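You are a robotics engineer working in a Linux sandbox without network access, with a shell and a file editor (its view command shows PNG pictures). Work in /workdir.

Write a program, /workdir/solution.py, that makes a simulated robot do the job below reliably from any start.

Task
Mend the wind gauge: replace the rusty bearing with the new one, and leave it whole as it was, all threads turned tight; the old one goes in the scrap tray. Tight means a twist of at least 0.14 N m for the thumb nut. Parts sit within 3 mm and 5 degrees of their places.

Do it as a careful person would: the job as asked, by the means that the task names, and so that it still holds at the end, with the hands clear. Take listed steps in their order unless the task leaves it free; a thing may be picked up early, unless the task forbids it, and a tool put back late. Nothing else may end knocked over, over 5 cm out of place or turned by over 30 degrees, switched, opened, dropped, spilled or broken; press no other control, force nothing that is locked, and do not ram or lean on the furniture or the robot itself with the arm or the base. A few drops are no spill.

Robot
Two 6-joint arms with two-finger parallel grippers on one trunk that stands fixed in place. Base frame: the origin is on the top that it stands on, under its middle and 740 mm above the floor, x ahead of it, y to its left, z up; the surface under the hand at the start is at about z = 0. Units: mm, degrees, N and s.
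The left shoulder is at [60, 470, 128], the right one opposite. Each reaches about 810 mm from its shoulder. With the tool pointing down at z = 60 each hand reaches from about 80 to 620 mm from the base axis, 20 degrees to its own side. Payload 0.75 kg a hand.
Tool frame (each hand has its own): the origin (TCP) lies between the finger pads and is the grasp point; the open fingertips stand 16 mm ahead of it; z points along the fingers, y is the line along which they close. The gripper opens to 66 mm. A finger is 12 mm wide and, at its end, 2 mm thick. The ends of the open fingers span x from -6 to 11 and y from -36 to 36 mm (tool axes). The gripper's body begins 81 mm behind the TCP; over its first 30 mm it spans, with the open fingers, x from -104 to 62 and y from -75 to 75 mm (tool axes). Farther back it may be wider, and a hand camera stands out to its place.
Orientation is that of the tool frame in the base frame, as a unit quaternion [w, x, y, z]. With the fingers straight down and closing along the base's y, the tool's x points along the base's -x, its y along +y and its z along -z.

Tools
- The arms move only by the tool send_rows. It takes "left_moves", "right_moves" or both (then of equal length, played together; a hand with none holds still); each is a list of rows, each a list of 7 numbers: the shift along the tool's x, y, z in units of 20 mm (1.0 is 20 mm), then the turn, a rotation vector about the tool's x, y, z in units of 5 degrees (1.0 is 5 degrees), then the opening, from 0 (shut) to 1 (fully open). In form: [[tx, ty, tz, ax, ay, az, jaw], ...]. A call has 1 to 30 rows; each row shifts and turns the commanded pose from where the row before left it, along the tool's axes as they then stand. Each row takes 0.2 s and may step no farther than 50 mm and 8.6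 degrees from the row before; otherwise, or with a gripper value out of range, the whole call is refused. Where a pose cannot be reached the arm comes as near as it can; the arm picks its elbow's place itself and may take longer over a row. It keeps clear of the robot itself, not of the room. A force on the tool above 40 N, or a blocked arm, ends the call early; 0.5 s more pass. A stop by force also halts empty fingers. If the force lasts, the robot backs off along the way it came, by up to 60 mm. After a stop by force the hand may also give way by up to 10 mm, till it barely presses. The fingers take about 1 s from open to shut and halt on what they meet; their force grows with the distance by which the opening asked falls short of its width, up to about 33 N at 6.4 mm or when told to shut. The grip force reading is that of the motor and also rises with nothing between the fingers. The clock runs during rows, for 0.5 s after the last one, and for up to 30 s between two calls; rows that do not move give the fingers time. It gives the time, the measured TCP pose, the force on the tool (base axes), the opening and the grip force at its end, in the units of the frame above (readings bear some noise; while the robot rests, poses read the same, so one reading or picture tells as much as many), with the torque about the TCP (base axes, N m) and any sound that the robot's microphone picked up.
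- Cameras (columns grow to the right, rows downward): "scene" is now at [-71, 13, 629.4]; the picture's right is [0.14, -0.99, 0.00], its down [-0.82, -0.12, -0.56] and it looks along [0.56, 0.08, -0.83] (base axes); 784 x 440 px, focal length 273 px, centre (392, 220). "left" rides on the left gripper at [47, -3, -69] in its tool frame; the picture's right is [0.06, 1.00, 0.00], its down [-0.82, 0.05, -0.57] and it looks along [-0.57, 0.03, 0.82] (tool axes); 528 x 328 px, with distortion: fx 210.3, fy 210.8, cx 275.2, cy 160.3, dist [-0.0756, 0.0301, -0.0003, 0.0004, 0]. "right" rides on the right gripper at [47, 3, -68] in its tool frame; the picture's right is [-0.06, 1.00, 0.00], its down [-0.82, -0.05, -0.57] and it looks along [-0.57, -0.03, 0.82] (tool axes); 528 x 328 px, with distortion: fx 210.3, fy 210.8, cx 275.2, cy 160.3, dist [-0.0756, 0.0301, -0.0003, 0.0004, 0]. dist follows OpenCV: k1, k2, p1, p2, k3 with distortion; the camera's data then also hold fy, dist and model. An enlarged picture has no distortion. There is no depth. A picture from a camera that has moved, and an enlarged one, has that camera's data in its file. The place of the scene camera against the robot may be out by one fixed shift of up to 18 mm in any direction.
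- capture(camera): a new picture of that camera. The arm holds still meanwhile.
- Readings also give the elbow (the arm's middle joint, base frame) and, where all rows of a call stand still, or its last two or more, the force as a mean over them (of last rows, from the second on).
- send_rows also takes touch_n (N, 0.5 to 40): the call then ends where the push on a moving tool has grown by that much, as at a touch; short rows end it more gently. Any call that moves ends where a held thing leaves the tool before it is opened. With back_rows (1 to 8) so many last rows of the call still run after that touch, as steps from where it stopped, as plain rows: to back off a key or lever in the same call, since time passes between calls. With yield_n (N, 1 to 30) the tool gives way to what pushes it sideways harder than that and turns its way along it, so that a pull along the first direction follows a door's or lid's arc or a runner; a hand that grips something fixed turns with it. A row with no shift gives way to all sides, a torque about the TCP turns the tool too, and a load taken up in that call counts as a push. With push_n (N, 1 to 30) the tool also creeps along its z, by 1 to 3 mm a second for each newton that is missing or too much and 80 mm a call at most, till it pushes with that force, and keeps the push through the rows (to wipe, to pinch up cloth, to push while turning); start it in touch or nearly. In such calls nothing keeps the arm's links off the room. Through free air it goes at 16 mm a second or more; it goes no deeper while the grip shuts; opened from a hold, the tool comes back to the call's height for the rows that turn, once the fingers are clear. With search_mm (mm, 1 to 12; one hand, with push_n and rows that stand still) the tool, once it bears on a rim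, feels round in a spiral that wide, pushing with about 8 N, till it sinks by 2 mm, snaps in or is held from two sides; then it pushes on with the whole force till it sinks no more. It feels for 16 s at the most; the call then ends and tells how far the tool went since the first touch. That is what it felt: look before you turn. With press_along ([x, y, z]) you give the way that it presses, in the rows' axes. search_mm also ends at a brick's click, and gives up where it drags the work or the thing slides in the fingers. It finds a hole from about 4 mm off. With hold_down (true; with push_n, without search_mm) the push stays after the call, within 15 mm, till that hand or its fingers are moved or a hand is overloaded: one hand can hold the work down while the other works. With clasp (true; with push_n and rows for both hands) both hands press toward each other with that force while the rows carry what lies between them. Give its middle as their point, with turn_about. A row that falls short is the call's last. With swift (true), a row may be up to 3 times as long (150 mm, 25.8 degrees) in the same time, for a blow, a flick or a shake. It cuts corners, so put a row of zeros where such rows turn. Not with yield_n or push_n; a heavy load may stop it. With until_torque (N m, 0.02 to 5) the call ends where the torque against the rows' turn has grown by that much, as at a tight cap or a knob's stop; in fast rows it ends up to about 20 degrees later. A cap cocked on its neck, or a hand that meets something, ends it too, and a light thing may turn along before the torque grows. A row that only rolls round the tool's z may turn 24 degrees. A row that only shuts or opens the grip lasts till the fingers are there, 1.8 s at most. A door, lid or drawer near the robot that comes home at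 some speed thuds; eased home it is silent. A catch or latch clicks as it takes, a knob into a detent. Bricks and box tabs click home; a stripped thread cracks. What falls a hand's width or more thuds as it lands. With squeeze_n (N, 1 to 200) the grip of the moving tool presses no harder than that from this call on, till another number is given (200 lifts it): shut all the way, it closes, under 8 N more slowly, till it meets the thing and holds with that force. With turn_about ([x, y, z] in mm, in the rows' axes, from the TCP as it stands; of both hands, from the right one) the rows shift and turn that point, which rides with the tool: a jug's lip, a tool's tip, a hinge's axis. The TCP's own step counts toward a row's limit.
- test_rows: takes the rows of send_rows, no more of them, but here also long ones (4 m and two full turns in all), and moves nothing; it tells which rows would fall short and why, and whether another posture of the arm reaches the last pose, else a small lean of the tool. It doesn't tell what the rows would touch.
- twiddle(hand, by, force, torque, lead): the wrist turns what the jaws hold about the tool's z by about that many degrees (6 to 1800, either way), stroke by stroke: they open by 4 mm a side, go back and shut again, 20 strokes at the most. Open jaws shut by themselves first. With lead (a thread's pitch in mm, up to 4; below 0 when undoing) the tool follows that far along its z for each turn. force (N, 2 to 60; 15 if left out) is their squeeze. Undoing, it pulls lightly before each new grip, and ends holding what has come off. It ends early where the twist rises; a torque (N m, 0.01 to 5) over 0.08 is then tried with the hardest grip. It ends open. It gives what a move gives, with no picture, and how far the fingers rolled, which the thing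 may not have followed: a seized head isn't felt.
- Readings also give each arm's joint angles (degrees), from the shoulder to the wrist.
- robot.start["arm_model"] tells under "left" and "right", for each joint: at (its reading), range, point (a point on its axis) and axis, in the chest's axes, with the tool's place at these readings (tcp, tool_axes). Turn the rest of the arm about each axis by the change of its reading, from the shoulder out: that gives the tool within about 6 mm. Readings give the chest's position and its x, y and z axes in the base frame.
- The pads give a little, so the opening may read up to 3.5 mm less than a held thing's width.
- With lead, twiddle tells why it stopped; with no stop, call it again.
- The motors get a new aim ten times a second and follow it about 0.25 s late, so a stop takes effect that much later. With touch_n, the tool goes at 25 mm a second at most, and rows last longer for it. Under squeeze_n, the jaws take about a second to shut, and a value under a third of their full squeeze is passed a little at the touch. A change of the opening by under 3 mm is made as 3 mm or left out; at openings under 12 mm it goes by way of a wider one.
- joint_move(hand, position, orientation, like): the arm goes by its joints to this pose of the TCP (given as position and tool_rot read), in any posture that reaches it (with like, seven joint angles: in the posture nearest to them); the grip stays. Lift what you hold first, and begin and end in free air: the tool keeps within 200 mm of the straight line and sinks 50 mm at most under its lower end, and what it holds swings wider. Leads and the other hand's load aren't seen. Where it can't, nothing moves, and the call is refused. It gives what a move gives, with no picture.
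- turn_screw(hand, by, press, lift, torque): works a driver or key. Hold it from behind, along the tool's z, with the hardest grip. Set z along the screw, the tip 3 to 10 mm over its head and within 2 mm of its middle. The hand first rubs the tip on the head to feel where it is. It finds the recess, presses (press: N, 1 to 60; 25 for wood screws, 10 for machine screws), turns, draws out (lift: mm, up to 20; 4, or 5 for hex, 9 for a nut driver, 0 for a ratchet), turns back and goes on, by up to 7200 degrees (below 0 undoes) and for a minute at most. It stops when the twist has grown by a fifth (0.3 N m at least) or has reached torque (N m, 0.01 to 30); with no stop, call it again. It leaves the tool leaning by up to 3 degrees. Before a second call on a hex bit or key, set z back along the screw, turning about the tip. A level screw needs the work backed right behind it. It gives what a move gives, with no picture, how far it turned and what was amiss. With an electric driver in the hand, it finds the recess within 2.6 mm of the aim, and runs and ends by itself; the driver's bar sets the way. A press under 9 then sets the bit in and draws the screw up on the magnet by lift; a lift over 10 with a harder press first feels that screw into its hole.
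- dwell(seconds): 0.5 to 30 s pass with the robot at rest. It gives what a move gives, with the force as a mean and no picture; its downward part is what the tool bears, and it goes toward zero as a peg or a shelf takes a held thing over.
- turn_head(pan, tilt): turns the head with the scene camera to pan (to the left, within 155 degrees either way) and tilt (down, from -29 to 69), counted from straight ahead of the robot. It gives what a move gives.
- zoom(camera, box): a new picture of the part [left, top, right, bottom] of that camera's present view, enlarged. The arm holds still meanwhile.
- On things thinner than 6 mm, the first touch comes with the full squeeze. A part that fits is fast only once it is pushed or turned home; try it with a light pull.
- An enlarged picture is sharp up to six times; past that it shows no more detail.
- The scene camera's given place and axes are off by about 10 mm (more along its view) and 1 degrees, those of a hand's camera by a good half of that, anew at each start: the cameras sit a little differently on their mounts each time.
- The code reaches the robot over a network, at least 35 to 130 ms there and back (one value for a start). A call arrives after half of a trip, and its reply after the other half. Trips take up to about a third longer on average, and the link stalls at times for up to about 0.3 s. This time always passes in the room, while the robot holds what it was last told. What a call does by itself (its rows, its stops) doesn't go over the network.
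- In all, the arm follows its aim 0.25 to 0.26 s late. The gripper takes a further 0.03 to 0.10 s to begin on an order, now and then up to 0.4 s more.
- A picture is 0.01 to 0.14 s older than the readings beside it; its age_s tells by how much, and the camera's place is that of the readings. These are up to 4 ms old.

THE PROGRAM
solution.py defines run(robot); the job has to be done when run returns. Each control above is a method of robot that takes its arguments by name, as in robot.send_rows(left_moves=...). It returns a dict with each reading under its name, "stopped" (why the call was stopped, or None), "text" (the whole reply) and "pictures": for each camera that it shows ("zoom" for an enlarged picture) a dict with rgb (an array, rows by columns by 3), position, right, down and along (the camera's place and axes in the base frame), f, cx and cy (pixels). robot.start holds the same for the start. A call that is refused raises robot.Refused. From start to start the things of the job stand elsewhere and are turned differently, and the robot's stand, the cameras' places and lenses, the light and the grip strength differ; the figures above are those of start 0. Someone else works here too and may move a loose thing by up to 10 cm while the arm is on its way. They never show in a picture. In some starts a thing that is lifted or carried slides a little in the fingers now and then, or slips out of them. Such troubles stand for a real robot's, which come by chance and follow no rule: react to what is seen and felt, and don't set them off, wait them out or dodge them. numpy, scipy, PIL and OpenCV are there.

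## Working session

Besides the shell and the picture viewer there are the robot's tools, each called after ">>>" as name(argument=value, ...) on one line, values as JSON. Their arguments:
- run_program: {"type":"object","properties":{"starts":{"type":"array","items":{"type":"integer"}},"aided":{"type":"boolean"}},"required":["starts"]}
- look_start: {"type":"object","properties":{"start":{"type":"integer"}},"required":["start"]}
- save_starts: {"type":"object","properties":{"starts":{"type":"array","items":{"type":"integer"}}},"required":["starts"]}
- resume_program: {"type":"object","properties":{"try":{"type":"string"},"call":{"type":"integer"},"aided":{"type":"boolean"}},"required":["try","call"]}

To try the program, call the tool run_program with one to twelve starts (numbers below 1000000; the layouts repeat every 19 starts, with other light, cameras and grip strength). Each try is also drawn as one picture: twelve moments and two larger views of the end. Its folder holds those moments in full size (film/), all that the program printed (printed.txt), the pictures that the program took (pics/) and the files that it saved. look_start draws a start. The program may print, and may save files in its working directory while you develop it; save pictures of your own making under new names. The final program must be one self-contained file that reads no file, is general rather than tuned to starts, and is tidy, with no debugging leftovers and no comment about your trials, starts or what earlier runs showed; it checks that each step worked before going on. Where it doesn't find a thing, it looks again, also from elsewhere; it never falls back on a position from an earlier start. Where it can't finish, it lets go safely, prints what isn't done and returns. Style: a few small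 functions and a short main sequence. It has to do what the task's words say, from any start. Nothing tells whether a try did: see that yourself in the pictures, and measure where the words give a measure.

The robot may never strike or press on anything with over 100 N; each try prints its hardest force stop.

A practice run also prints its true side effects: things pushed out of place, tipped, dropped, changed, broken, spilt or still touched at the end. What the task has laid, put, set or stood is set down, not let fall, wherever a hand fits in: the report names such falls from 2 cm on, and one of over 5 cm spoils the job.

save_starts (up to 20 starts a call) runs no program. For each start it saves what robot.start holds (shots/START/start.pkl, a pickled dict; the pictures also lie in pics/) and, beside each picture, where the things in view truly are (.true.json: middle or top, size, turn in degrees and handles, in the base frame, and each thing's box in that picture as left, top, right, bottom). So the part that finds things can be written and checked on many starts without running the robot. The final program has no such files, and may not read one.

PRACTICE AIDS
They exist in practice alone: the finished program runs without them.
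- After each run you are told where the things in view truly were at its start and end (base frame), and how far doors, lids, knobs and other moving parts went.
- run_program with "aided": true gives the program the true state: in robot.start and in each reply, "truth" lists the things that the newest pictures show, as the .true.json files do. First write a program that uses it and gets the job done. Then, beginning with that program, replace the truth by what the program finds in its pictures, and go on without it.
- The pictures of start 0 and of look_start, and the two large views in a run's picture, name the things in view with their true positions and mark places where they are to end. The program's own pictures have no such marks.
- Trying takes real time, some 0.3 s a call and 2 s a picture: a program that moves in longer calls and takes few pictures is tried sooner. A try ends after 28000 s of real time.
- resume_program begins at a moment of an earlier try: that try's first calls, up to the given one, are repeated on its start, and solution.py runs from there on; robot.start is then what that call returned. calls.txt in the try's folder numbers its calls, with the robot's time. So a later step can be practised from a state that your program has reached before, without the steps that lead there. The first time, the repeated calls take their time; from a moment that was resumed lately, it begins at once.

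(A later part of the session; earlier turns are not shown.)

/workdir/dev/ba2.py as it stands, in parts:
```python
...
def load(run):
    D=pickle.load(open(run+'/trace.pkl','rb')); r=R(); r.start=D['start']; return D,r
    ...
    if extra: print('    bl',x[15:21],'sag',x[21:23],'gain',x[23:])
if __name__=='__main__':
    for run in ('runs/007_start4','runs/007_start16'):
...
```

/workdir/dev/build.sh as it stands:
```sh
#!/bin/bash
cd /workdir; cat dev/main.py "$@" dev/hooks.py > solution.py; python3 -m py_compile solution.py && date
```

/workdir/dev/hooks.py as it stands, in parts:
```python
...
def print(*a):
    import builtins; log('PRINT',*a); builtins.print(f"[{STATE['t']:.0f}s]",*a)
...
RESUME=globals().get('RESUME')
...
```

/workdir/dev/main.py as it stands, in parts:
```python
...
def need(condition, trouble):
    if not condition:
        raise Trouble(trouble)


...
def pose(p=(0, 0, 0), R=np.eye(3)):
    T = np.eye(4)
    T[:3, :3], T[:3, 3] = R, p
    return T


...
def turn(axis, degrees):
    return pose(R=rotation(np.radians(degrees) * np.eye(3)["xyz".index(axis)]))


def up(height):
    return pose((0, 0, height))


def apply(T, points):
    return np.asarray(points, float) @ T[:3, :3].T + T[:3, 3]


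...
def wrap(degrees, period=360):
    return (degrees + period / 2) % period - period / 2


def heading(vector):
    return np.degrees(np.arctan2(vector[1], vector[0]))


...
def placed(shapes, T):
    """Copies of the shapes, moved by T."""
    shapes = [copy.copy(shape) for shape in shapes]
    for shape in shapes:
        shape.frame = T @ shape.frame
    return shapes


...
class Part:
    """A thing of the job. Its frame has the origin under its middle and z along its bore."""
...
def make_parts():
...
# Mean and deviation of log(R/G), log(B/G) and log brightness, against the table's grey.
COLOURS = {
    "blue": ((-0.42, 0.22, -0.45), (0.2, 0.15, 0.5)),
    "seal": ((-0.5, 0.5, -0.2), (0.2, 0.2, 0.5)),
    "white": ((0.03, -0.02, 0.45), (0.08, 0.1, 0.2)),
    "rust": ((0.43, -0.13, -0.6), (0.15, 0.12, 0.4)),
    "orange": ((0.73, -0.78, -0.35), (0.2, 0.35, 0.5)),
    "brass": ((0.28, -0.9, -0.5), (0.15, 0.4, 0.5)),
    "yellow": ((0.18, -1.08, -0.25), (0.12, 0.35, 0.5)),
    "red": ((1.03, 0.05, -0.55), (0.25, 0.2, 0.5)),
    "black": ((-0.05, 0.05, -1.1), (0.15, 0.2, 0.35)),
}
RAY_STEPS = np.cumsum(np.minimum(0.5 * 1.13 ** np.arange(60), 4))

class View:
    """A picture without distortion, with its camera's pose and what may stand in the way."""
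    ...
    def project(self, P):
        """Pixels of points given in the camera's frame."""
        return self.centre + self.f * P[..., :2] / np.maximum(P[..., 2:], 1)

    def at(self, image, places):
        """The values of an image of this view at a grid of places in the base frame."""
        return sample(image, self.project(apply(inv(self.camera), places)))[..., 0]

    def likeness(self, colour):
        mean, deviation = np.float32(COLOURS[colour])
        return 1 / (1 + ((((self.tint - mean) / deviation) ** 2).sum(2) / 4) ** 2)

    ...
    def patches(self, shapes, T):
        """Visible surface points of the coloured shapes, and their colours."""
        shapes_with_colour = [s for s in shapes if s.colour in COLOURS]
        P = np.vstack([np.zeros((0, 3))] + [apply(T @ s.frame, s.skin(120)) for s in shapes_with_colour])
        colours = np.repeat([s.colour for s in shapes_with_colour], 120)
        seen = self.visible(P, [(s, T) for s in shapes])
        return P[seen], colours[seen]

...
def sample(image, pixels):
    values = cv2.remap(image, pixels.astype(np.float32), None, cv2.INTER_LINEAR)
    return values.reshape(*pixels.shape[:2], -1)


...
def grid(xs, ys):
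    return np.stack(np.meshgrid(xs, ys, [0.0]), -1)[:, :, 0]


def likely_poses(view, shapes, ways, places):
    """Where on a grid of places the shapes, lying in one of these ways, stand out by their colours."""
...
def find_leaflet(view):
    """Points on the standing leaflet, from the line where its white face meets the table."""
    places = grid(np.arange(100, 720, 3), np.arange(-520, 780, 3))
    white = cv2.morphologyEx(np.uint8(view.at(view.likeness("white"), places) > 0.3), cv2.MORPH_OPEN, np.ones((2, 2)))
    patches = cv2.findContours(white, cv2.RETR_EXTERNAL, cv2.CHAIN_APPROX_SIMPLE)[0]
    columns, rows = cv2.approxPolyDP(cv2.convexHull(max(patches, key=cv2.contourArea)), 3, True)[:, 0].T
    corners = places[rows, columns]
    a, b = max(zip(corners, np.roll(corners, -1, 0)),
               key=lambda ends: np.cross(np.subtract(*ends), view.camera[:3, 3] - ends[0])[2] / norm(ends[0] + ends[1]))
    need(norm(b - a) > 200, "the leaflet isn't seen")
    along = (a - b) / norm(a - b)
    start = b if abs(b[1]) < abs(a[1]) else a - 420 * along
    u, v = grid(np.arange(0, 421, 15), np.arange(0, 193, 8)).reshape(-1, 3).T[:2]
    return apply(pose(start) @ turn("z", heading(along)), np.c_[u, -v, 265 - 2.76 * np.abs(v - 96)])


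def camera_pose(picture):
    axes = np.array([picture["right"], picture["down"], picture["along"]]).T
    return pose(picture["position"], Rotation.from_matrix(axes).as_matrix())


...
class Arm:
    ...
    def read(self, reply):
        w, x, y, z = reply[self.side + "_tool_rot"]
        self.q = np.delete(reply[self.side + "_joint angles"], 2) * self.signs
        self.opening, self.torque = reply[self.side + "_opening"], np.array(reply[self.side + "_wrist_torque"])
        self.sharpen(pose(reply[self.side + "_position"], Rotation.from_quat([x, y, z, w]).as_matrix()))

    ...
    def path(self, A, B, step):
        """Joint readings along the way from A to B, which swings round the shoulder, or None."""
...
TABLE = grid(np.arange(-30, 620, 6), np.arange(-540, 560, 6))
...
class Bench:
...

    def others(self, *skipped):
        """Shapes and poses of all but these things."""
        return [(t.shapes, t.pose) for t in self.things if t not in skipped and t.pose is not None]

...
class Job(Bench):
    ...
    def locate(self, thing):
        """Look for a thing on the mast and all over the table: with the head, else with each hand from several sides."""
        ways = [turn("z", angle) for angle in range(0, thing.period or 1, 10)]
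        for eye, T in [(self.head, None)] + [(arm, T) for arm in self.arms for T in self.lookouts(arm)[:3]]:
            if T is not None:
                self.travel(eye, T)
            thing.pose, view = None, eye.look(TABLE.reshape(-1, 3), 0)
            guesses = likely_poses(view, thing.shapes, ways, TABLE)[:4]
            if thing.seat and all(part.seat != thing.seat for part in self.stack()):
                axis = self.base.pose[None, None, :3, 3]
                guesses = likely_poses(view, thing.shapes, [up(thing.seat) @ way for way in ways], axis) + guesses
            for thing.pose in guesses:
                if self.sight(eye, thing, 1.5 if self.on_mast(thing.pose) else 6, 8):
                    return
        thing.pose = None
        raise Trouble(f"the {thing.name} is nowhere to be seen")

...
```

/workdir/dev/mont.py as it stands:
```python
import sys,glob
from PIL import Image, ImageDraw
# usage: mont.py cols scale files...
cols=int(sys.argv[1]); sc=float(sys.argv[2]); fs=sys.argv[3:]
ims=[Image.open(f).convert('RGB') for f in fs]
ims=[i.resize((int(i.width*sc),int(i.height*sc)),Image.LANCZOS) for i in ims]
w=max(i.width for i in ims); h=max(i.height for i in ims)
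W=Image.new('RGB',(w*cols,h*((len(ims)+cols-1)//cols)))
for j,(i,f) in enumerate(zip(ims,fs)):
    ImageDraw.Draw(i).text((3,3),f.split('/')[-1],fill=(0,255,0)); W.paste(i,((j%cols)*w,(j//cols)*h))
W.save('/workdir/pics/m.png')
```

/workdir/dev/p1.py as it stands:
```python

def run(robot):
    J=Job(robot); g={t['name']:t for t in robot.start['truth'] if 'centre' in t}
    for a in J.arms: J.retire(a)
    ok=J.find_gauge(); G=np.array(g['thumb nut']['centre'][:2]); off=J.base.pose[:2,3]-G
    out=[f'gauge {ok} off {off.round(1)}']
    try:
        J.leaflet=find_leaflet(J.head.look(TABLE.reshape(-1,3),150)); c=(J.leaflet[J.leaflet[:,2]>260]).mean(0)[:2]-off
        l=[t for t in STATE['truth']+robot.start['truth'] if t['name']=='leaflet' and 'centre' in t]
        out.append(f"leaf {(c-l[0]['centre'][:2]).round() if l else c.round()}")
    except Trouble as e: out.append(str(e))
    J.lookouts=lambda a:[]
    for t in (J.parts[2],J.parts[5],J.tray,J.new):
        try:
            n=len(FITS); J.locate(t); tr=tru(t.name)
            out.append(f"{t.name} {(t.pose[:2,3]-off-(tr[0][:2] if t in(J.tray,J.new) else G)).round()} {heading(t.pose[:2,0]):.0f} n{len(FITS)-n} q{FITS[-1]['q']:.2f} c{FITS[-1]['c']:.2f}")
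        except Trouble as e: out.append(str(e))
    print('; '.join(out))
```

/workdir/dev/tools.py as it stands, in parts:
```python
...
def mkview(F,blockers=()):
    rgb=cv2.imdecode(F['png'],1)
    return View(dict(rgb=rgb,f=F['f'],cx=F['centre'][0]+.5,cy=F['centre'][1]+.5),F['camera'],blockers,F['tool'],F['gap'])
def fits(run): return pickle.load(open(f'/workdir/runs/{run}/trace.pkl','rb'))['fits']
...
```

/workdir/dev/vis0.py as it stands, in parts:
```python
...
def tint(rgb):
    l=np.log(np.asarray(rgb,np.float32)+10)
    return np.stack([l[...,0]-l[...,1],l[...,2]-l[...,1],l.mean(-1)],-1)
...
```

>>> run_program(starts=[0,10], aided=true)

```text
start 0: the program crashed; ended at 7 s after 8 calls; force stops 0; side effects: none; picture: runs/014_start0/film.png
truly, at the start (base frame, mm): new bearing middle [34.0, 307.0, 7.0], turned 136.0 degrees; wind vane middle [276.0, 166.0, 97.0], turned -90.0 degrees; long spacer middle [276.0, 160.0, 114.0], turned -90.0 degrees; brass bush middle [276.0, 160.0, 136.0], turned -90.0 degrees; cup rotor middle [274.0, 145.0, 162.0], turned -90.0 degrees; rain hood middle [276.0, 160.0, 174.0], turned -90.0 degrees; thumb nut middle [276.0, 160.0, 192.0], turned -90.0 degrees; rusty bearing middle [276.0, 160.0, 67.0], turned -90.0 degrees; scrap tray top [226.0, -170.0, 4.0], turned -90.0 degrees; leaflet middle [520.0, 423.0, 133.0], turned -75.0 degrees; scrap tray middle [226.0, -170.0, 15.0], turned -90.0 degrees
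truly, at the end (base frame, mm): new bearing middle [34.0, 307.0, 7.0], turned 136.0 degrees; wind vane middle [276.0, 166.0, 97.0], turned -90.0 degrees; long spacer middle [276.0, 160.0, 114.0], turned -90.0 degrees; brass bush middle [276.0, 160.0, 136.0], turned -90.0 degrees; cup rotor middle [274.0, 145.0, 162.0], turned -90.0 degrees; rain hood middle [276.0, 160.0, 174.0], turned -90.0 degrees; thumb nut middle [276.0, 160.0, 192.0], turned -90.0 degrees; rusty bearing middle [276.0, 160.0, 67.0], turned -90.0 degrees; scrap tray top [226.0, -170.0, 4.0], turned -90.0 degrees; leaflet middle [520.0, 423.0, 133.0], turned -75.0 degrees
Traceback (most recent call last):
  File "solution.py", line 1360, in run
    try: _run(Spy(robot))
         ~~~~^^^^^^^^^^^^
  File "solution.py", line 1252, in run
    ok=J.find_gauge(); G=np.array(g['thumb nut']['centre'][:2]); off=J.base.pose[:2,3]-G
  File "solution.py", line 848, in find_gauge
    fit = Fit(view, shapes, inv(view.camera) @ guess, S)
  File "solution.py", line 1299, in _fit2
    log(f'  fit{k} {name} q={s.quality:.2f} c={s.colour:.2f} d={tw(T,s.pose)} |z|={norm(getattr(s,"z",0)):.1f}')
    ~~~^^^^^^^^^^^^^^^^^^^^^^^^^^^^^^^^^^^^^^^^^^^^^^^^^^^^^^^^^^^^^^^^^^^^^^^^^^^^^^^^^^^^^^^^^^^^^^^^^^^^^^^^^
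  File "solution.py", line 1272, in log
    def log(*a): print(f"[{STATE['t']:.0f}s c{STATE['n']}]",*a,file=_LOGF,flush=True)
                 ~~~~~^^^^^^^^^^^^^^^^^^^^^^^^^^^^^^^^^^^^^^^^^^^^^^^^^^^^^^^^^^^^^^^
TypeError: print() got an unexpected keyword argument 'file'

During handling of the above exception, another exception occurred:

Traceback (most recent call last):
  File "solution.py", line 1361, in run
    except Exception: log(traceback.format_exc()); print(traceback.format_exc()[-600:])
                      ~~~^^^^^^^^^^^^^^^^^^^^^^^^
  File "solution.py", line 1272, in log
    def log(*a): print(f"[{STATE['t']:.0f}s c{STATE['n']}]",*a,file=_LOGF,flush=True)
                 ~~~~~^^^^^^^^^^^^^^^^^^^^^^^^^^^^^^^^^^^^^^^^^^^^^^^^^^^^^^^^^^^^^^^
TypeError: print() got an unexpected keyword argument 'file'

During handling of the above exception, another exception occurred:

Traceback (most recent call last):
  File "solution.py", line 1363, in run
    pickle.dump(dict(trace=TRACE,fits=FITS,start={k:v for k,v in robot.start.items()}),open('trace.pkl','wb')); log('real',time.time()-t0,'cpu',time.process_time())
                                                                                                                ~~~^^^^^^^^^^^^^^^^^^^^^^^^^^^^^^^^^^^^^^^^^^^^^^^^^
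  File "solution.py", line 1272, in log
    def log(*a): print(f"[{STATE['t']:.0f}s c{STATE['n']}]",*a,file=_LOGF,flush=True)
                 ~~~~~^^^^^^^^^^^^^^^^^^^^^^^^^^^^^^^^^^^^^^^^^^^^^^^^^^^^^^^^^^^^^^^
TypeError: print() got an unexpected keyword argument 'file'

start 10: the program crashed; ended at 21 s after 9 calls; force stops 0; side effects: none; picture: runs/014_start10/film.png
truly, at the start (base frame, mm): new bearing middle [294.0, 202.0, 7.0], turned 76.0 degrees; wind vane middle [226.0, 66.0, 97.0], turned -90.0 degrees; long spacer middle [226.0, 60.0, 114.0], turned -90.0 degrees; brass bush middle [226.0, 60.0, 136.0], turned -90.0 degrees; cup rotor middle [224.0, 45.0, 162.0], turned -90.0 degrees; rain hood middle [226.0, 60.0, 174.0], turned -90.0 degrees; thumb nut middle [226.0, 60.0, 192.0], turned -90.0 degrees; rusty bearing middle [226.0, 60.0, 67.0], turned -90.0 degrees; scrap tray top [176.0, -270.0, 4.0], turned -90.0 degrees; scrap tray middle [176.0, -270.0, 15.0], turned -90.0 degrees
truly, at the end (base frame, mm): new bearing middle [294.0, 202.0, 7.0], turned 76.0 degrees; wind vane middle [226.0, 66.0, 97.0], turned -90.0 degrees; long spacer middle [226.0, 60.0, 114.0], turned -90.0 degrees; brass bush middle [226.0, 60.0, 136.0], turned -90.0 degrees; cup rotor middle [224.0, 45.0, 162.0], turned -90.0 degrees; rain hood middle [226.0, 60.0, 174.0], turned -90.0 degrees; thumb nut middle [226.0, 60.0, 192.0], turned -90.0 degrees; rusty bearing middle [226.0, 60.0, 67.0], turned -90.0 degrees; scrap tray top [176.0, -270.0, 4.0], turned -90.0 degrees; leaflet middle [466.0, 486.0, 133.0], turned -92.0 degrees; scrap tray middle [176.0, -270.0, 15.0], turned -90.0 degrees
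Traceback (most recent call last):
  File "solution.py", line 1360, in run
    try: _run(Spy(robot))
         ~~~~^^^^^^^^^^^^
  File "solution.py", line 1252, in run
    ok=J.find_gauge(); G=np.array(g['thumb nut']['centre'][:2]); off=J.base.pose[:2,3]-G
  File "solution.py", line 848, in find_gauge
    fit = Fit(view, shapes, inv(view.camera) @ guess, S)
  File "solution.py", line 1299, in _fit2
    log(f'  fit{k} {name} q={s.quality:.2f} c={s.colour:.2f} d={tw(T,s.pose)} |z|={norm(getattr(s,"z",0)):.1f}')
    ~~~^^^^^^^^^^^^^^^^^^^^^^^^^^^^^^^^^^^^^^^^^^^^^^^^^^^^^^^^^^^^^^^^^^^^^^^^^^^^^^^^^^^^^^^^^^^^^^^^^^^^^^^^^
  File "solution.py", line 1272, in log
    def log(*a): print(f"[{STATE['t']:.0f}s c{STATE['n']}]",*a,file=_LOGF,flush=True)
                 ~~~~~^^^^^^^^^^^^^^^^^^^^^^^^^^^^^^^^^^^^^^^^^^^^^^^^^^^^^^^^^^^^^^^
TypeError: print() got an unexpected keyword argument 'file'

During handling of the above exception, another exception occurred:

Traceback (most recent call last):
  File "solution.py", line 1361, in run
    except Exception: log(traceback.format_exc()); print(traceback.format_exc()[-600:])
                      ~~~^^^^^^^^^^^^^^^^^^^^^^^^
  File "solution.py", line 1272, in log
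    def log(*a): print(f"[{STATE['t']:.0f}s c{STATE['n']}]",*a,file=_LOGF,flush=True)
                 ~~~~~^^^^^^^^^^^^^^^^^^^^^^^^^^^^^^^^^^^^^^^^^^^^^^^^^^^^^^^^^^^^^^^
TypeError: print() got an unexpected keyword argument 'file'

During handling of the above exception, another exception occurred:

Traceback (most recent call last):
  File "solution.py", line 1363, in run
    pickle.dump(dict(trace=TRACE,fits=FITS,start={k:v for k,v in robot.start.items()}),open('trace.pkl','wb')); log('real',time.time()-t0,'cpu',time.process_time())
                                                                                                                ~~~^^^^^^^^^^^^^^^^^^^^^^^^^^^^^^^^^^^^^^^^^^^^^^^^^
  File "solution.py", line 1272, in log
    def log(*a): print(f"[{STATE['t']:.0f}s c{STATE['n']}]",*a,file=_LOGF,flush=True)
                 ~~~~~^^^^^^^^^^^^^^^^^^^^^^^^^^^^^^^^^^^^^^^^^^^^^^^^^^^^^^^^^^^^^^^
TypeError: print() got an unexpected keyword argument 'file'
```

```bash
cd /workdir && sed -i 's|^def log(\*a): print(|import builtins\ndef log(*a): builtins.print(|' dev/hooks.py && dev/build.sh dev/p1.py
```

```text
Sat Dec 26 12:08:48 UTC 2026
```

>>> run_program(starts=[0,10,6,7], aided=true)

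```text
start 0: the program ran to its end; ended at 13 s after 15 calls; force stops 0; side effects: none; picture: runs/015_start0/film.png
truly, at the start (base frame, mm): new bearing middle [34.0, 307.0, 7.0], turned 136.0 degrees; wind vane middle [276.0, 166.0, 97.0], turned -90.0 degrees; long spacer middle [276.0, 160.0, 114.0], turned -90.0 degrees; brass bush middle [276.0, 160.0, 136.0], turned -90.0 degrees; cup rotor middle [274.0, 145.0, 162.0], turned -90.0 degrees; rain hood middle [276.0, 160.0, 174.0], turned -90.0 degrees; thumb nut middle [276.0, 160.0, 192.0], turned -90.0 degrees; rusty bearing middle [276.0, 160.0, 67.0], turned -90.0 degrees; scrap tray top [226.0, -170.0, 4.0], turned -90.0 degrees; leaflet middle [520.0, 423.0, 133.0], turned -75.0 degrees; scrap tray middle [226.0, -170.0, 15.0], turned -90.0 degrees
truly, at the end (base frame, mm): new bearing middle [34.0, 307.0, 7.0], turned 136.0 degrees; wind vane middle [276.0, 166.0, 97.0], turned -90.0 degrees; long spacer middle [276.0, 160.0, 114.0], turned -90.0 degrees; brass bush middle [276.0, 160.0, 136.0], turned -90.0 degrees; cup rotor middle [274.0, 145.0, 162.0], turned -90.0 degrees; rain hood middle [276.0, 160.0, 174.0], turned -90.0 degrees; thumb nut middle [276.0, 160.0, 192.0], turned -90.0 degrees; rusty bearing middle [276.0, 160.0, 67.0], turned -90.0 degrees; scrap tray top [226.0, -170.0, 4.0], turned -90.0 degrees; leaflet middle [520.0, 423.0, 133.0], turned -75.0 degrees
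[6s] Traceback (most recent call last):
  File "solution.py", line 1361, in run
    try: _run(Spy(robot))
         ~~~~^^^^^^^^^^^^
  File "solution.py", line 1263, in run
    out.append(f"{t.name} {(t.pose[:2,3]-off-(tr[0][:2] if t in(J.tray,J.new) else G)).round()} {heading(t.pose[:2,0]):.0f} n{len(FITS)-n} q{FITS[-1]['q']:.2f} c{FITS[-1]['c']:.2f}")
                                              ~~^^^
TypeError: 'NoneType' object is not subscriptable

start 10: the program ran to its end; ended at 31 s after 21 calls; force stops 0; side effects: none; picture: runs/015_start10/film.png
truly, at the start (base frame, mm): new bearing middle [294.0, 202.0, 7.0], turned 76.0 degrees; wind vane middle [226.0, 66.0, 97.0], turned -90.0 degrees; long spacer middle [226.0, 60.0, 114.0], turned -90.0 degrees; brass bush middle [226.0, 60.0, 136.0], turned -90.0 degrees; cup rotor middle [224.0, 45.0, 162.0], turned -90.0 degrees; rain hood middle [226.0, 60.0, 174.0], turned -90.0 degrees; thumb nut middle [226.0, 60.0, 192.0], turned -90.0 degrees; rusty bearing middle [226.0, 60.0, 67.0], turned -90.0 degrees; scrap tray top [176.0, -270.0, 4.0], turned -90.0 degrees; scrap tray middle [176.0, -270.0, 15.0], turned -90.0 degrees
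truly, at the end (base frame, mm): new bearing middle [294.0, 202.0, 7.0], turned 76.0 degrees; wind vane middle [226.0, 66.0, 97.0], turned -90.0 degrees; long spacer middle [226.0, 60.0, 114.0], turned -90.0 degrees; brass bush middle [226.0, 60.0, 136.0], turned -90.0 degrees; cup rotor middle [224.0, 45.0, 162.0], turned -90.0 degrees; rain hood middle [226.0, 60.0, 174.0], turned -90.0 degrees; thumb nut middle [226.0, 60.0, 192.0], turned -90.0 degrees; rusty bearing middle [226.0, 60.0, 67.0], turned -90.0 degrees; scrap tray top [176.0, -270.0, 4.0], turned -90.0 degrees; leaflet middle [466.0, 486.0, 133.0], turned -92.0 degrees; scrap tray middle [176.0, -270.0, 15.0], turned -90.0 degrees
[20s] gauge True off [12.5  8.2]; leaf [2. 9.]; vane [-1.  0.] -90 n1 q0.71 c0.75; rotor [1. 0.] 31 n1 q0.77 c0.68; tray [ 0. -3.] 90 n1 q0.55 c0.60; the new bearing is nowhere to be seen

start 6: the program ran to its end; ended at 15 s after 15 calls; force stops 0; side effects: none; picture: runs/015_start6/film.png
truly, at the start (base frame, mm): new bearing middle [394.0, 121.0, 7.0], turned 10.0 degrees; wind vane middle [226.0, 166.0, 97.0], turned -90.0 degrees; long spacer middle [226.0, 160.0, 114.0], turned -90.0 degrees; brass bush middle [226.0, 160.0, 136.0], turned -90.0 degrees; cup rotor middle [224.0, 145.0, 162.0], turned -90.0 degrees; rain hood middle [226.0, 160.0, 174.0], turned -90.0 degrees; thumb nut middle [226.0, 160.0, 192.0], turned -90.0 degrees; rusty bearing middle [226.0, 160.0, 67.0], turned -90.0 degrees; scrap tray top [176.0, -170.0, 4.0], turned -90.0 degrees; leaflet middle [505.0, 444.0, 133.0], turned -86.0 degrees
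truly, at the end (base frame, mm): new bearing middle [394.0, 121.0, 7.0], turned 10.0 degrees; wind vane middle [226.0, 166.0, 97.0], turned -90.0 degrees; long spacer middle [226.0, 160.0, 114.0], turned -90.0 degrees; brass bush middle [226.0, 160.0, 136.0], turned -90.0 degrees; cup rotor middle [224.0, 145.0, 162.0], turned -90.0 degrees; rain hood middle [226.0, 160.0, 174.0], turned -90.0 degrees; thumb nut middle [226.0, 160.0, 192.0], turned -90.0 degrees; rusty bearing middle [226.0, 160.0, 67.0], turned -90.0 degrees; scrap tray top [176.0, -170.0, 4.0], turned -90.0 degrees; leaflet middle [505.0, 444.0, 133.0], turned -86.0 degrees
[9s] Traceback (most recent call last):
  File "solution.py", line 1361, in run
    try: _run(Spy(robot))
         ~~~~^^^^^^^^^^^^
  File "solution.py", line 1263, in run
    out.append(f"{t.name} {(t.pose[:2,3]-off-(tr[0][:2] if t in(J.tray,J.new) else G)).round()} {heading(t.pose[:2,0]):.0f} n{len(FITS)-n} q{FITS[-1]['q']:.2f} c{FITS[-1]['c']:.2f}")
                                              ~~^^^
TypeError: 'NoneType' object is not subscriptable

start 7: the program ran to its end; ended at 21 s after 18 calls; force stops 0; side effects: none; picture: runs/015_start7/film.png
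truly, at the start (base frame, mm): new bearing middle [169.0, 380.0, 7.0], turned -35.0 degrees; wind vane middle [226.0, 66.0, 97.0], turned -90.0 degrees; long spacer middle [226.0, 60.0, 114.0], turned -90.0 degrees; brass bush middle [226.0, 60.0, 136.0], turned -90.0 degrees; cup rotor middle [224.0, 45.0, 162.0], turned -90.0 degrees; rain hood middle [226.0, 60.0, 174.0], turned -90.0 degrees; thumb nut middle [226.0, 60.0, 192.0], turned -90.0 degrees; rusty bearing middle [226.0, 60.0, 67.0], turned -90.0 degrees; scrap tray top [176.0, -270.0, 4.0], turned -90.0 degrees; scrap tray middle [176.0, -270.0, 15.0], turned -90.0 degrees; leaflet middle [419.0, 496.0, 133.0], turned -80.0 degrees
truly, at the end (base frame, mm): new bearing middle [169.0, 380.0, 7.0], turned -35.0 degrees; wind vane middle [226.0, 66.0, 97.0], turned -90.0 degrees; long spacer middle [226.0, 60.0, 114.0], turned -90.0 degrees; cup rotor middle [224.0, 45.0, 162.0], turned -90.0 degrees; rain hood middle [226.0, 60.0, 174.0], turned -90.0 degrees; thumb nut middle [226.0, 60.0, 192.0], turned -90.0 degrees; rusty bearing middle [226.0, 60.0, 67.0], turned -90.0 degrees; scrap tray top [176.0, -270.0, 4.0], turned -90.0 degrees; leaflet middle [419.0, 496.0, 133.0], turned -80.0 degrees; scrap tray middle [176.0, -270.0, 15.0], turned -90.0 degrees
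[11s] gauge True off [ -3.5 -20. ]; leaf [-215. -176.]; vane [-1.  0.] -90 n1 q0.74 c0.74; rotor [1. 0.] 30 n1 q0.85 c0.67; tray [-3. -2.] 90 n1 q0.56 c0.62; new bearing [1. 2.] -0 n2 q0.73 c0.83
```

```bash
cd /workdir && for s in 0 6 10 7; do echo $s; grep -E "fit|locate" runs/015_start$s/log.txt | cut -c1-130; done; ls runs/015_start7/pics | head -8; python3 dev/mont.py 3 0.62 runs/015_start7/pics/002_zoom.png runs/015_start7/pics/004_zoom.png runs/015_start7/fit000.jpg runs/015_start7/fit003.jpg runs/015_start10/fit004.jpg runs/015_start10/fit005.jpg runs/015_start7/fit004.jpg runs/015_start7/fit005.jpg
```

```text
0
[6s c8]   fit0 blue+white+steel+rust+orange+b q=0.77 c=0.80 d=[-5.48 -4.79 12.91 -0.15 -0.67 -0.  ] |z|=1.3
[6s c9] > locate vane
[6s c11]   fit1 orange+brass q=0.67 c=0.76 d=[ 0.19 -0.91  0.4  -0.   -0.   -0.02] |z|=0.7
[6s c11] > locate rotor
[6s c13]   fit2 black q=0.89 c=0.75 d=[ 0.2   0.07  0.57 -0.    0.    0.39] |z|=0.4
[6s c13] > locate tray
[6s c15]   fit3 red q=0.60 c=0.62 d=[  5.58   8.87  -1.33  -0.     0.   -10.05] |z|=2.3
6
[9s c8]   fit0 blue+white+steel+rust+orange+b q=0.77 c=0.79 d=[ 2.31  3.31 -5.14 -0.39 -0.05 -0.  ] |z|=0.6
[9s c9] > locate vane
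[9s c11]   fit1 orange+brass q=0.67 c=0.79 d=[ 0.23 -0.56  0.25  0.    0.    1.13] |z|=0.5
[9s c11] > locate rotor
[9s c13]   fit2 black q=0.87 c=0.74 d=[ 0.67  0.03 -0.13 -0.   -0.    1.62] |z|=0.5
[9s c13] > locate tray
[9s c15]   fit3 red q=0.64 c=0.65 d=[ 6.39  4.94 -1.98 -0.    0.   -8.84] |z|=2.0
10
[20s c9]   fit0 blue+white+steel+rust+orange+b q=0.77 c=0.74 d=[ 4.45  2.18 -8.53  1.41 -0.48 -0.  ] |z|=1.5
[20s c10] > locate vane
[20s c12]   fit1 orange+brass q=0.71 c=0.75 d=[-0.07 -0.64  0.34 -0.    0.    0.31] |z|=0.5
[20s c12] > locate rotor
[20s c14]   fit2 black q=0.77 c=0.68 d=[ 0.63 -0.26 -0.22  0.    0.    0.82] |z|=0.5
[20s c14] > locate tray
[20s c16]   fit3 red q=0.55 c=0.60 d=[-0.63  9.35 -1.51  0.   -0.    0.36] |z|=1.7
[20s c16] > locate new bearing
[20s c18]   fit4 steel+seal q=0.24 c=0.81 d=[-2.92 -1.57 -1.42 -0.    0.   -0.  ] |z|=2.4
[20s c19]   fit5 steel+seal q=0.09 c=0.41 d=[ 0.34 -2.11 -0.04 -0.    0.   -0.  ] |z|=0.4
[20s c20]   fit6 steel+seal q=0.09 c=0.40 d=[-0.88 -1.42 -0.04 -0.    0.    0.  ] |z|=0.3
[20s c21]   fit7 steel+seal q=0.10 c=0.34 d=[-0.48 -0.19 -0.04 -0.    0.    0.  ] |z|=0.1
7
[11s c8]   fit0 blue+white+steel+rust+orange+b q=0.79 c=0.72 d=[ 0.5  -2.01  6.52 -0.15 -0.51  0.  ] |z|=0.7
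[11s c9] > locate vane
[11s c11]   fit1 orange+brass q=0.74 c=0.74 d=[-0.09 -0.73  0.66 -0.    0.   -0.36] |z|=0.7
[11s c11] > locate rotor
[11s c13]   fit2 black q=0.85 c=0.67 d=[ 0.66 -0.26 -0.23 -0.   -0.    0.16] |z|=0.5
[11s c13] > locate tray
[11s c15]   fit3 red q=0.56 c=0.62 d=[  3.47  10.15  -1.96  -0.     0.   -10.24] |z|=2.4
[11s c15] > locate new bearing
[11s c17]   fit4 steel+seal q=0.24 c=0.88 d=[ 0.11 -1.7   0.02 -0.    0.   -0.  ] |z|=1.1
[11s c18]   fit5 steel+seal q=0.73 c=0.83 d=[-1.66 -3.68  0.18 -0.    0.   -0.  ] |z|=0.7
000_left.json
000_left.png
000_right.json
000_right.png
000_scene.json
000_scene.png
002_scene.json
002_scene.pngTraceback (most recent call last):
  File "/workdir/dev/mont.py", line 5, in <module>
    ims=[Image.open(f).convert('RGB') for f in fs]
         ~~~~~~~~~~^^^
    fp = builtins.open(filename, "rb")
FileNotFoundError: [Errno 2] No such file or directory: 'runs/015_start7/pics/002_zoom.png'
```

```bash
cd /workdir && ls runs/015_start7/pics/*.png | tr '\n' ' '; Z=($(ls runs/015_start7/pics/*zoom.png)); python3 dev/mont.py 3 0.62 ${Z[0]} ${Z[2]} runs/015_start7/fit000.jpg runs/015_start7/fit003.jpg runs/015_start10/fit004.jpg runs/015_start10/fit005.jpg runs/015_start7/fit004.jpg runs/015_start7/fit005.jpg
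```

```text
runs/015_start7/pics/000_left.png runs/015_start7/pics/000_right.png runs/015_start7/pics/000_scene.png runs/015_start7/pics/002_scene.png runs/015_start7/pics/008_zoom.png runs/015_start7/pics/009_zoom.png runs/015_start7/pics/010_zoom.png runs/015_start7/pics/011_zoom.png runs/015_start7/pics/012_zoom.png runs/015_start7/pics/014_zoom.png runs/015_start7/pics/015_zoom.png runs/015_start7/pics/016_zoom.png runs/015_start7/pics/017_zoom.png runs/015_start7/pics/018_zoom.png runs/015_start7/pics/019_zoom.png runs/015_start7/pics/020_zoom.png 
```

View /workdir/pics/m.png

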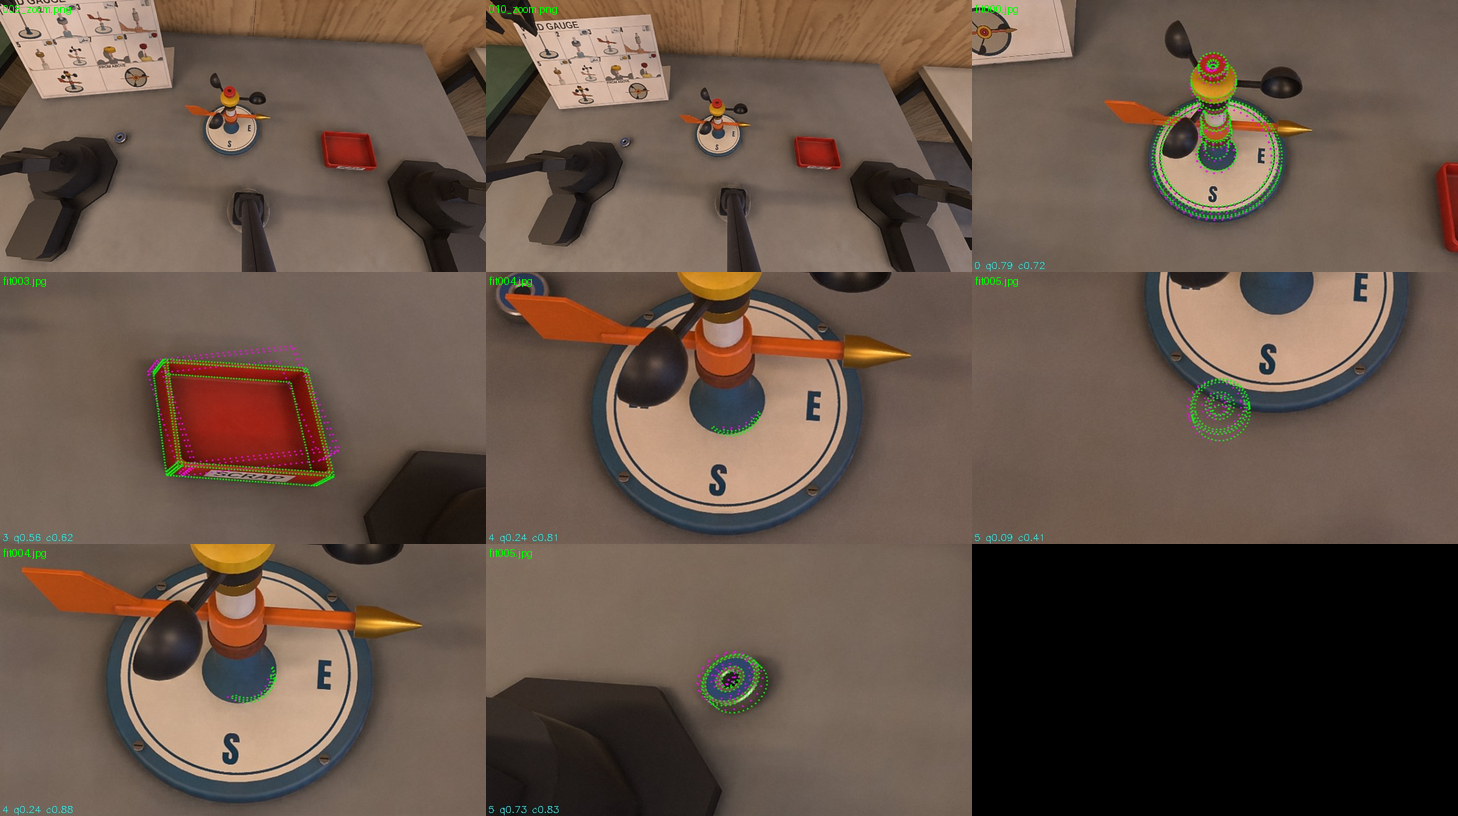

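```bash
cd /workdir && cat > dev/col.py <<'E'
import sys,glob; sys.path.insert(0,'/workdir/dev')
from tools import *
P={p.name:p for p in make_parts()}
def shapes_of(F):
    n=F['name']
    if n.startswith('blue'):
        cols=n.split('+'); return P['base'].shapes+([s for k in ('rusty bearing','vane','spacer','bush','rotor','hood','nut') for s in placed(P[k].shapes[:1],up(P[k].seat))] if F['k']<5 else [])
    if n=='red': return P['tray'].shapes if (F['camera']@F['pose'])[2,3]<8 and F['tool'] is None else P['nut'].shapes
    return {'orange+brass':P['vane'],'black':P['rotor'],'steel+seal':P['new bearing'],'rust':P['rusty bearing'],'white':P['spacer'],'brass':P['bush'],'yellow':P['hood']}.get(n,Part('',None)).shapes
if __name__=='__main__':
    D={}
    for run in sys.argv[1:]:
        for F in fits(run):
            sh=shapes_of(F)
            if not sh or F['q']<0.45: continue
            v=mkview(F); p,c=v.patches(sh,F['pose'])
            for k in set(c):
                t=sample(v.tint,v.project(p[c==k])[None])[0]
                if len(t)>8: D.setdefault((str(k),'head' if F['tool'] is None else 'hand'),[]).append(t[np.random.default_rng(0).integers(len(t),size=30)])
    for k in sorted(D):
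        t=np.vstack(D[k]); print(k,len(D[k]),'med',np.median(t,0),'p15',np.percentile(t,15,0),'p85',np.percentile(t,85,0),COLOURS[k[0]][0])
E
python3 dev/col.py 015_start0 015_start6 015_start7 015_start10 013_start4 013_start16
```

```text
('black', 'hand') 14 med [ 0.03  0.01 -0.95] p15 [-0.01 -0.15 -1.17] p85 [ 0.14  0.07 -0.58] (-0.05, 0.05, -1.1)
('black', 'head') 8 med [ 0.04  0.01 -0.79] p15 [-0.01 -0.7  -1.  ] p85 [ 0.21  0.08 -0.27] (-0.05, 0.05, -1.1)
('blue', 'hand') 27 med [-0.14  0.11 -0.33] p15 [-0.34 -0.22 -0.57] p85 [0.4  0.21 0.01] (-0.42, 0.22, -0.45)
('blue', 'head') 4 med [-0.32  0.22 -0.33] p15 [-0.38 -0.02 -0.39] p85 [-0.01  0.34  0.3 ] (-0.42, 0.22, -0.45)
('brass', 'hand') 16 med [ 0.22 -0.64 -0.55] p15 [ 0.1  -1.06 -0.79] p85 [ 0.33 -0.21 -0.25] (0.28, -0.9, -0.5)
('brass', 'head') 8 med [ 0.21 -0.66 -0.51] p15 [ 0.1  -0.98 -0.63] p85 [ 0.31 -0.16 -0.16] (0.28, -0.9, -0.5)
('orange', 'hand') 12 med [ 0.62 -0.57 -0.34] p15 [ 0.32 -0.81 -0.66] p85 [ 0.69 -0.19  0.01] (0.73, -0.78, -0.35)
('orange', 'head') 8 med [ 0.61 -0.64 -0.25] p15 [ 0.26 -0.85 -0.47] p85 [ 0.67 -0.22 -0.1 ] (0.73, -0.78, -0.35)
('red', 'hand') 16 med [ 1.04 -0.15 -0.56] p15 [ 0.64 -0.23 -0.9 ] p85 [ 1.18 -0.02 -0.27] (1.03, 0.05, -0.55)
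('red', 'head') 8 med [ 1.13 -0.17 -0.58] p15 [ 0.78 -0.23 -0.91] p85 [ 1.31 -0.07 -0.43] (1.03, 0.05, -0.55)
('rust', 'hand') 12 med [ 0.45 -0.23 -0.73] p15 [ 0.19 -0.38 -1.13] p85 [ 0.61 -0.07 -0.37] (0.43, -0.13, -0.6)
('rust', 'head') 4 med [ 0.42 -0.13 -0.55] p15 [ 0.31 -0.21 -0.63] p85 [ 0.46 -0.09 -0.49] (0.43, -0.13, -0.6)
('seal', 'hand') 2 med [-0.37  0.47 -0.29] p15 [-0.42  0.38 -0.31] p85 [-0.24  0.5  -0.23] (-0.5, 0.5, -0.2)
('seal', 'head') 1 med [-0.45  0.49 -0.33] p15 [-0.47  0.14 -0.34] p85 [-0.05  0.51 -0.17] (-0.5, 0.5, -0.2)
('white', 'hand') 36 med [ 0.03 -0.05  0.3 ] p15 [ 0.01 -0.16 -0.35] p85 [ 0.17 -0.    0.54] (0.03, -0.02, 0.45)
('white', 'head') 4 med [ 0.02 -0.05  0.43] p15 [ 0.   -0.11 -0.17] p85 [0.14 0.04 0.52] (0.03, -0.02, 0.45)
('yellow', 'hand') 16 med [ 0.23 -1.16 -0.25] p15 [ 0.18 -1.52 -0.55] p85 [ 0.27 -0.73  0.13] (0.18, -1.08, -0.25)
('yellow', 'head') 4 med [ 0.23 -1.36 -0.25] p15 [ 0.19 -1.58 -0.38] p85 [ 0.25 -1.05 -0.03] (0.18, -1.08, -0.25)
```

```bash
cd /workdir && python3 - <<'E'
s=open('dev/main.py').read()
a=s.index('COLOURS = {'); b=s.index('RAY_STEPS')
s=s[:a]+'''COLOURS = {
    "blue": ((-0.32, 0.22, -0.38), (0.15, 0.13, 0.45)),
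    "seal": ((-0.42, 0.49, -0.3), (0.16, 0.12, 0.45)),
    "white": ((0.03, -0.04, 0.4), (0.08, 0.1, 0.19)),
    "rust": ((0.44, -0.18, -0.65), (0.17, 0.15, 0.45)),
    "orange": ((0.63, -0.62, -0.3), (0.17, 0.3, 0.5)),
    "brass": ((0.22, -0.72, -0.5), (0.13, 0.35, 0.5)),
    "yellow": ((0.22, -1.25, -0.25), (0.1, 0.35, 0.5)),
    "red": ((1.08, -0.14, -0.57), (0.27, 0.17, 0.5)),
    "black": ((0.02, 0.02, -0.95), (0.12, 0.15, 0.3)),
}
'''+s[b:]
open('dev/main.py','w').write(s)
E
cat > dev/t_leaf.py <<'E'
import sys,json,glob; sys.path.insert(0,'/workdir/dev')
from tools import *
L=pickle.load(open('dev/layouts.pkl','rb')); ims=[]
for n in range(19):
    p=pickle.load(open(f'shots/{n}/start.pkl','rb'))['pictures']['scene']; v=View(p,camera_pose(p))
    try:
        pts=find_leaflet(v); r=pts[pts[:,2]>260]; c=r.mean(0)[:2]; h=heading(r[0]-r[-1])
        print(n,(c-L[n]['leaf']['centre'][:2]).round() if L[n]['leaf'] else c.round(),round(wrap(h-(L[n]['leaf']['yaw'] if L[n]['leaf'] else 0),180)),end=' | ')
    except Trouble as e: print(n,e,end=' | ')
    places=grid(np.arange(100,720,3),np.arange(-520,780,3)); ims.append(np.clip(v.at(v.tint[...,2],places)*300+60,0,255).astype(np.uint8).T[::-1,::-1])
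cv2.imwrite('pics/m.png',np.vstack([np.hstack(ims[i:i+3]) for i in (0,3,6,9)]))
E
python3 dev/t_leaf.py
```

```text
0 [32. -7.] 0 | 1 [501. 452.] 85 | 2 [60. -3.] 0 | 3 [ 5. -9.] 1 | 4 [-282. -625.] -3 | 5 [2. 3.] 0 | 6 [-309. -319.] -4 | 7 [-223. -500.] -10 | 8 [-274. -621.] 3 | 9 [-314. -284.] -9 | 10 [486. 497.] 87 | 11 [-240. -543.] -11 | 12 [21. 15.] 0 | 13 [-309. -351.] -14 | 14 [196.   8.] 90 | 15 [-319. -480.] -11 | 16 [-4. 19.] 1 | 17 [ 3. -2.] 1 | 18 [-302. -506.] -8 | 
```

View /workdir/pics/m.png

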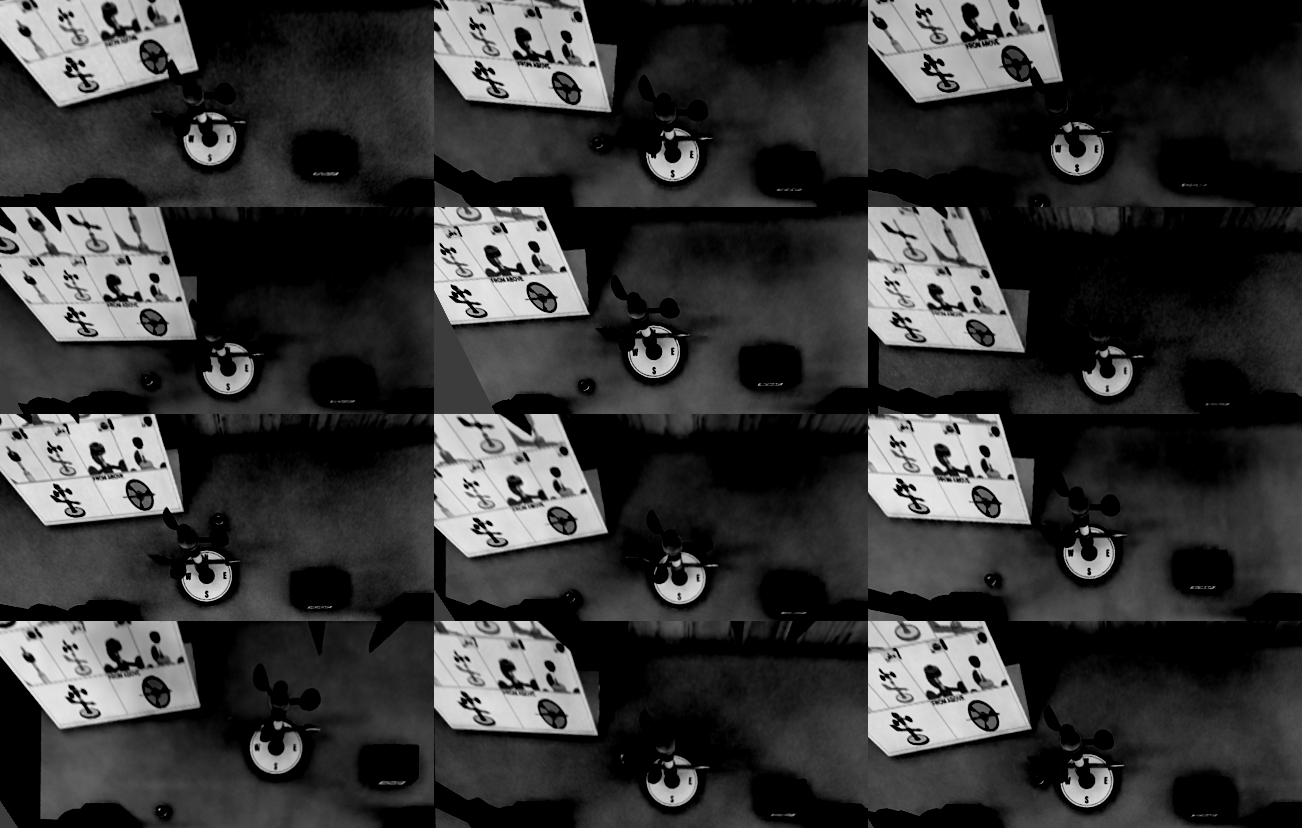

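```bash
cd /workdir && python3 - <<'E'
s=open('dev/main.py').read()
s=s.replace('''    white = cv2.morphologyEx(np.uint8(view.at(view.likeness("white"), places) > 0.3), cv2.MORPH_OPEN, np.ones((2, 2)))
    patches = cv2.findContours(white, cv2.RETR_EXTERNAL, cv2.CHAIN_APPROX_SIMPLE)[0]
''','''    white = cv2.morphologyEx(np.uint8(view.at(view.tint[..., 2], places) > 0.27), cv2.MORPH_CLOSE, np.ones((3, 3)))
    patches = cv2.findContours(white, cv2.RETR_EXTERNAL, cv2.CHAIN_APPROX_SIMPLE)[0]
    need(patches, "the leaflet isn't seen")
''')
s=s.replace('''            guesses = likely_poses(view, thing.shapes, ways, TABLE)[:4]
''','''            guesses = likely_poses(view, thing.shapes, ways, self.ground())
            guesses = [guess for guess in guesses if norm((guess - self.base.pose)[:2, 3]) > 30][:6]
''')
s=s.replace('''    def others(self, *skipped):''','''    def ground(self):
        """A grid of places on the table, and on the gauge's dial where that covers it."""
        return TABLE + (norm(TABLE - self.base.pose[:3, 3], axis=2, keepdims=True) < 76) * [0, 0, 10]

    def others(self, *skipped):''')
open('dev/main.py','w').write(s)
E
python3 dev/t_leaf.py
```

```text
0 [33. -7.] 0 | 1 [501. 452.] 85 | 2 [59. -3.] 0 | 3 [ 3. 69.] 1 | 4 [ 2. 20.] 1 | 5 [2. 3.] 0 | 6 [-1.  8.] 2 | 7 [ 5. -9.] 0 | 8 [27. 13.] 0 | 9 [18.  4.] 0 | 10 [485. 498.] 87 | 11 [18. 24.] 0 | 12 [21. 15.] 0 | 13 [29. 35.] 0 | 14 [538. 496.] 83 | 15 [-1. 17.] -1 | 16 [-4. 19.] 1 | 17 [ 4. -2.] 1 | 18 [42. -0.] -1 | 
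```

```bash
cd /workdir && python3 - <<'E'
s=open('dev/main.py').read()
a=s.index("    along = (a - b) / norm(a - b)\n"); b=s.index("def camera_pose")
s=s[:a]+'''    half = max(420 - norm(a - b) / 2, 210)
    u, v = grid(np.linspace(-half, half, 30), np.arange(0, 193, 8)).reshape(-1, 3).T[:2]
    return apply(pose((a + b) / 2) @ turn("z", heading(a - b)), np.c_[u, -v, 265 - 2.76 * np.abs(v - 96)])


'''+s[b:]
open('dev/main.py','w').write(s)
E
python3 dev/t_leaf.py; dev/build.sh
```

```text
0 [31. -2.] 0 | 1 [502. 461.] 85 | 2 [58.  7.] 0 | 3 [ 3. 27.] 1 | 4 [ 3. 16.] 1 | 5 [2. 0.] 0 | 6 [-0.  6.] 2 | 7 [ 5. -8.] 0 | 8 [27. 15.] 0 | 9 [18.  6.] 0 | 10 [485. 504.] 87 | 11 [16. 31.] 0 | 12 [ 23. -16.] 0 | 13 [31. 24.] 0 | 14 [537. 493.] 83 | 15 [-1. 18.] -1 | 16 [-4. 21.] 1 | 17 [ 3. -3.] 1 | 18 [41. 12.] -1 | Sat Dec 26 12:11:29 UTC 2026
```

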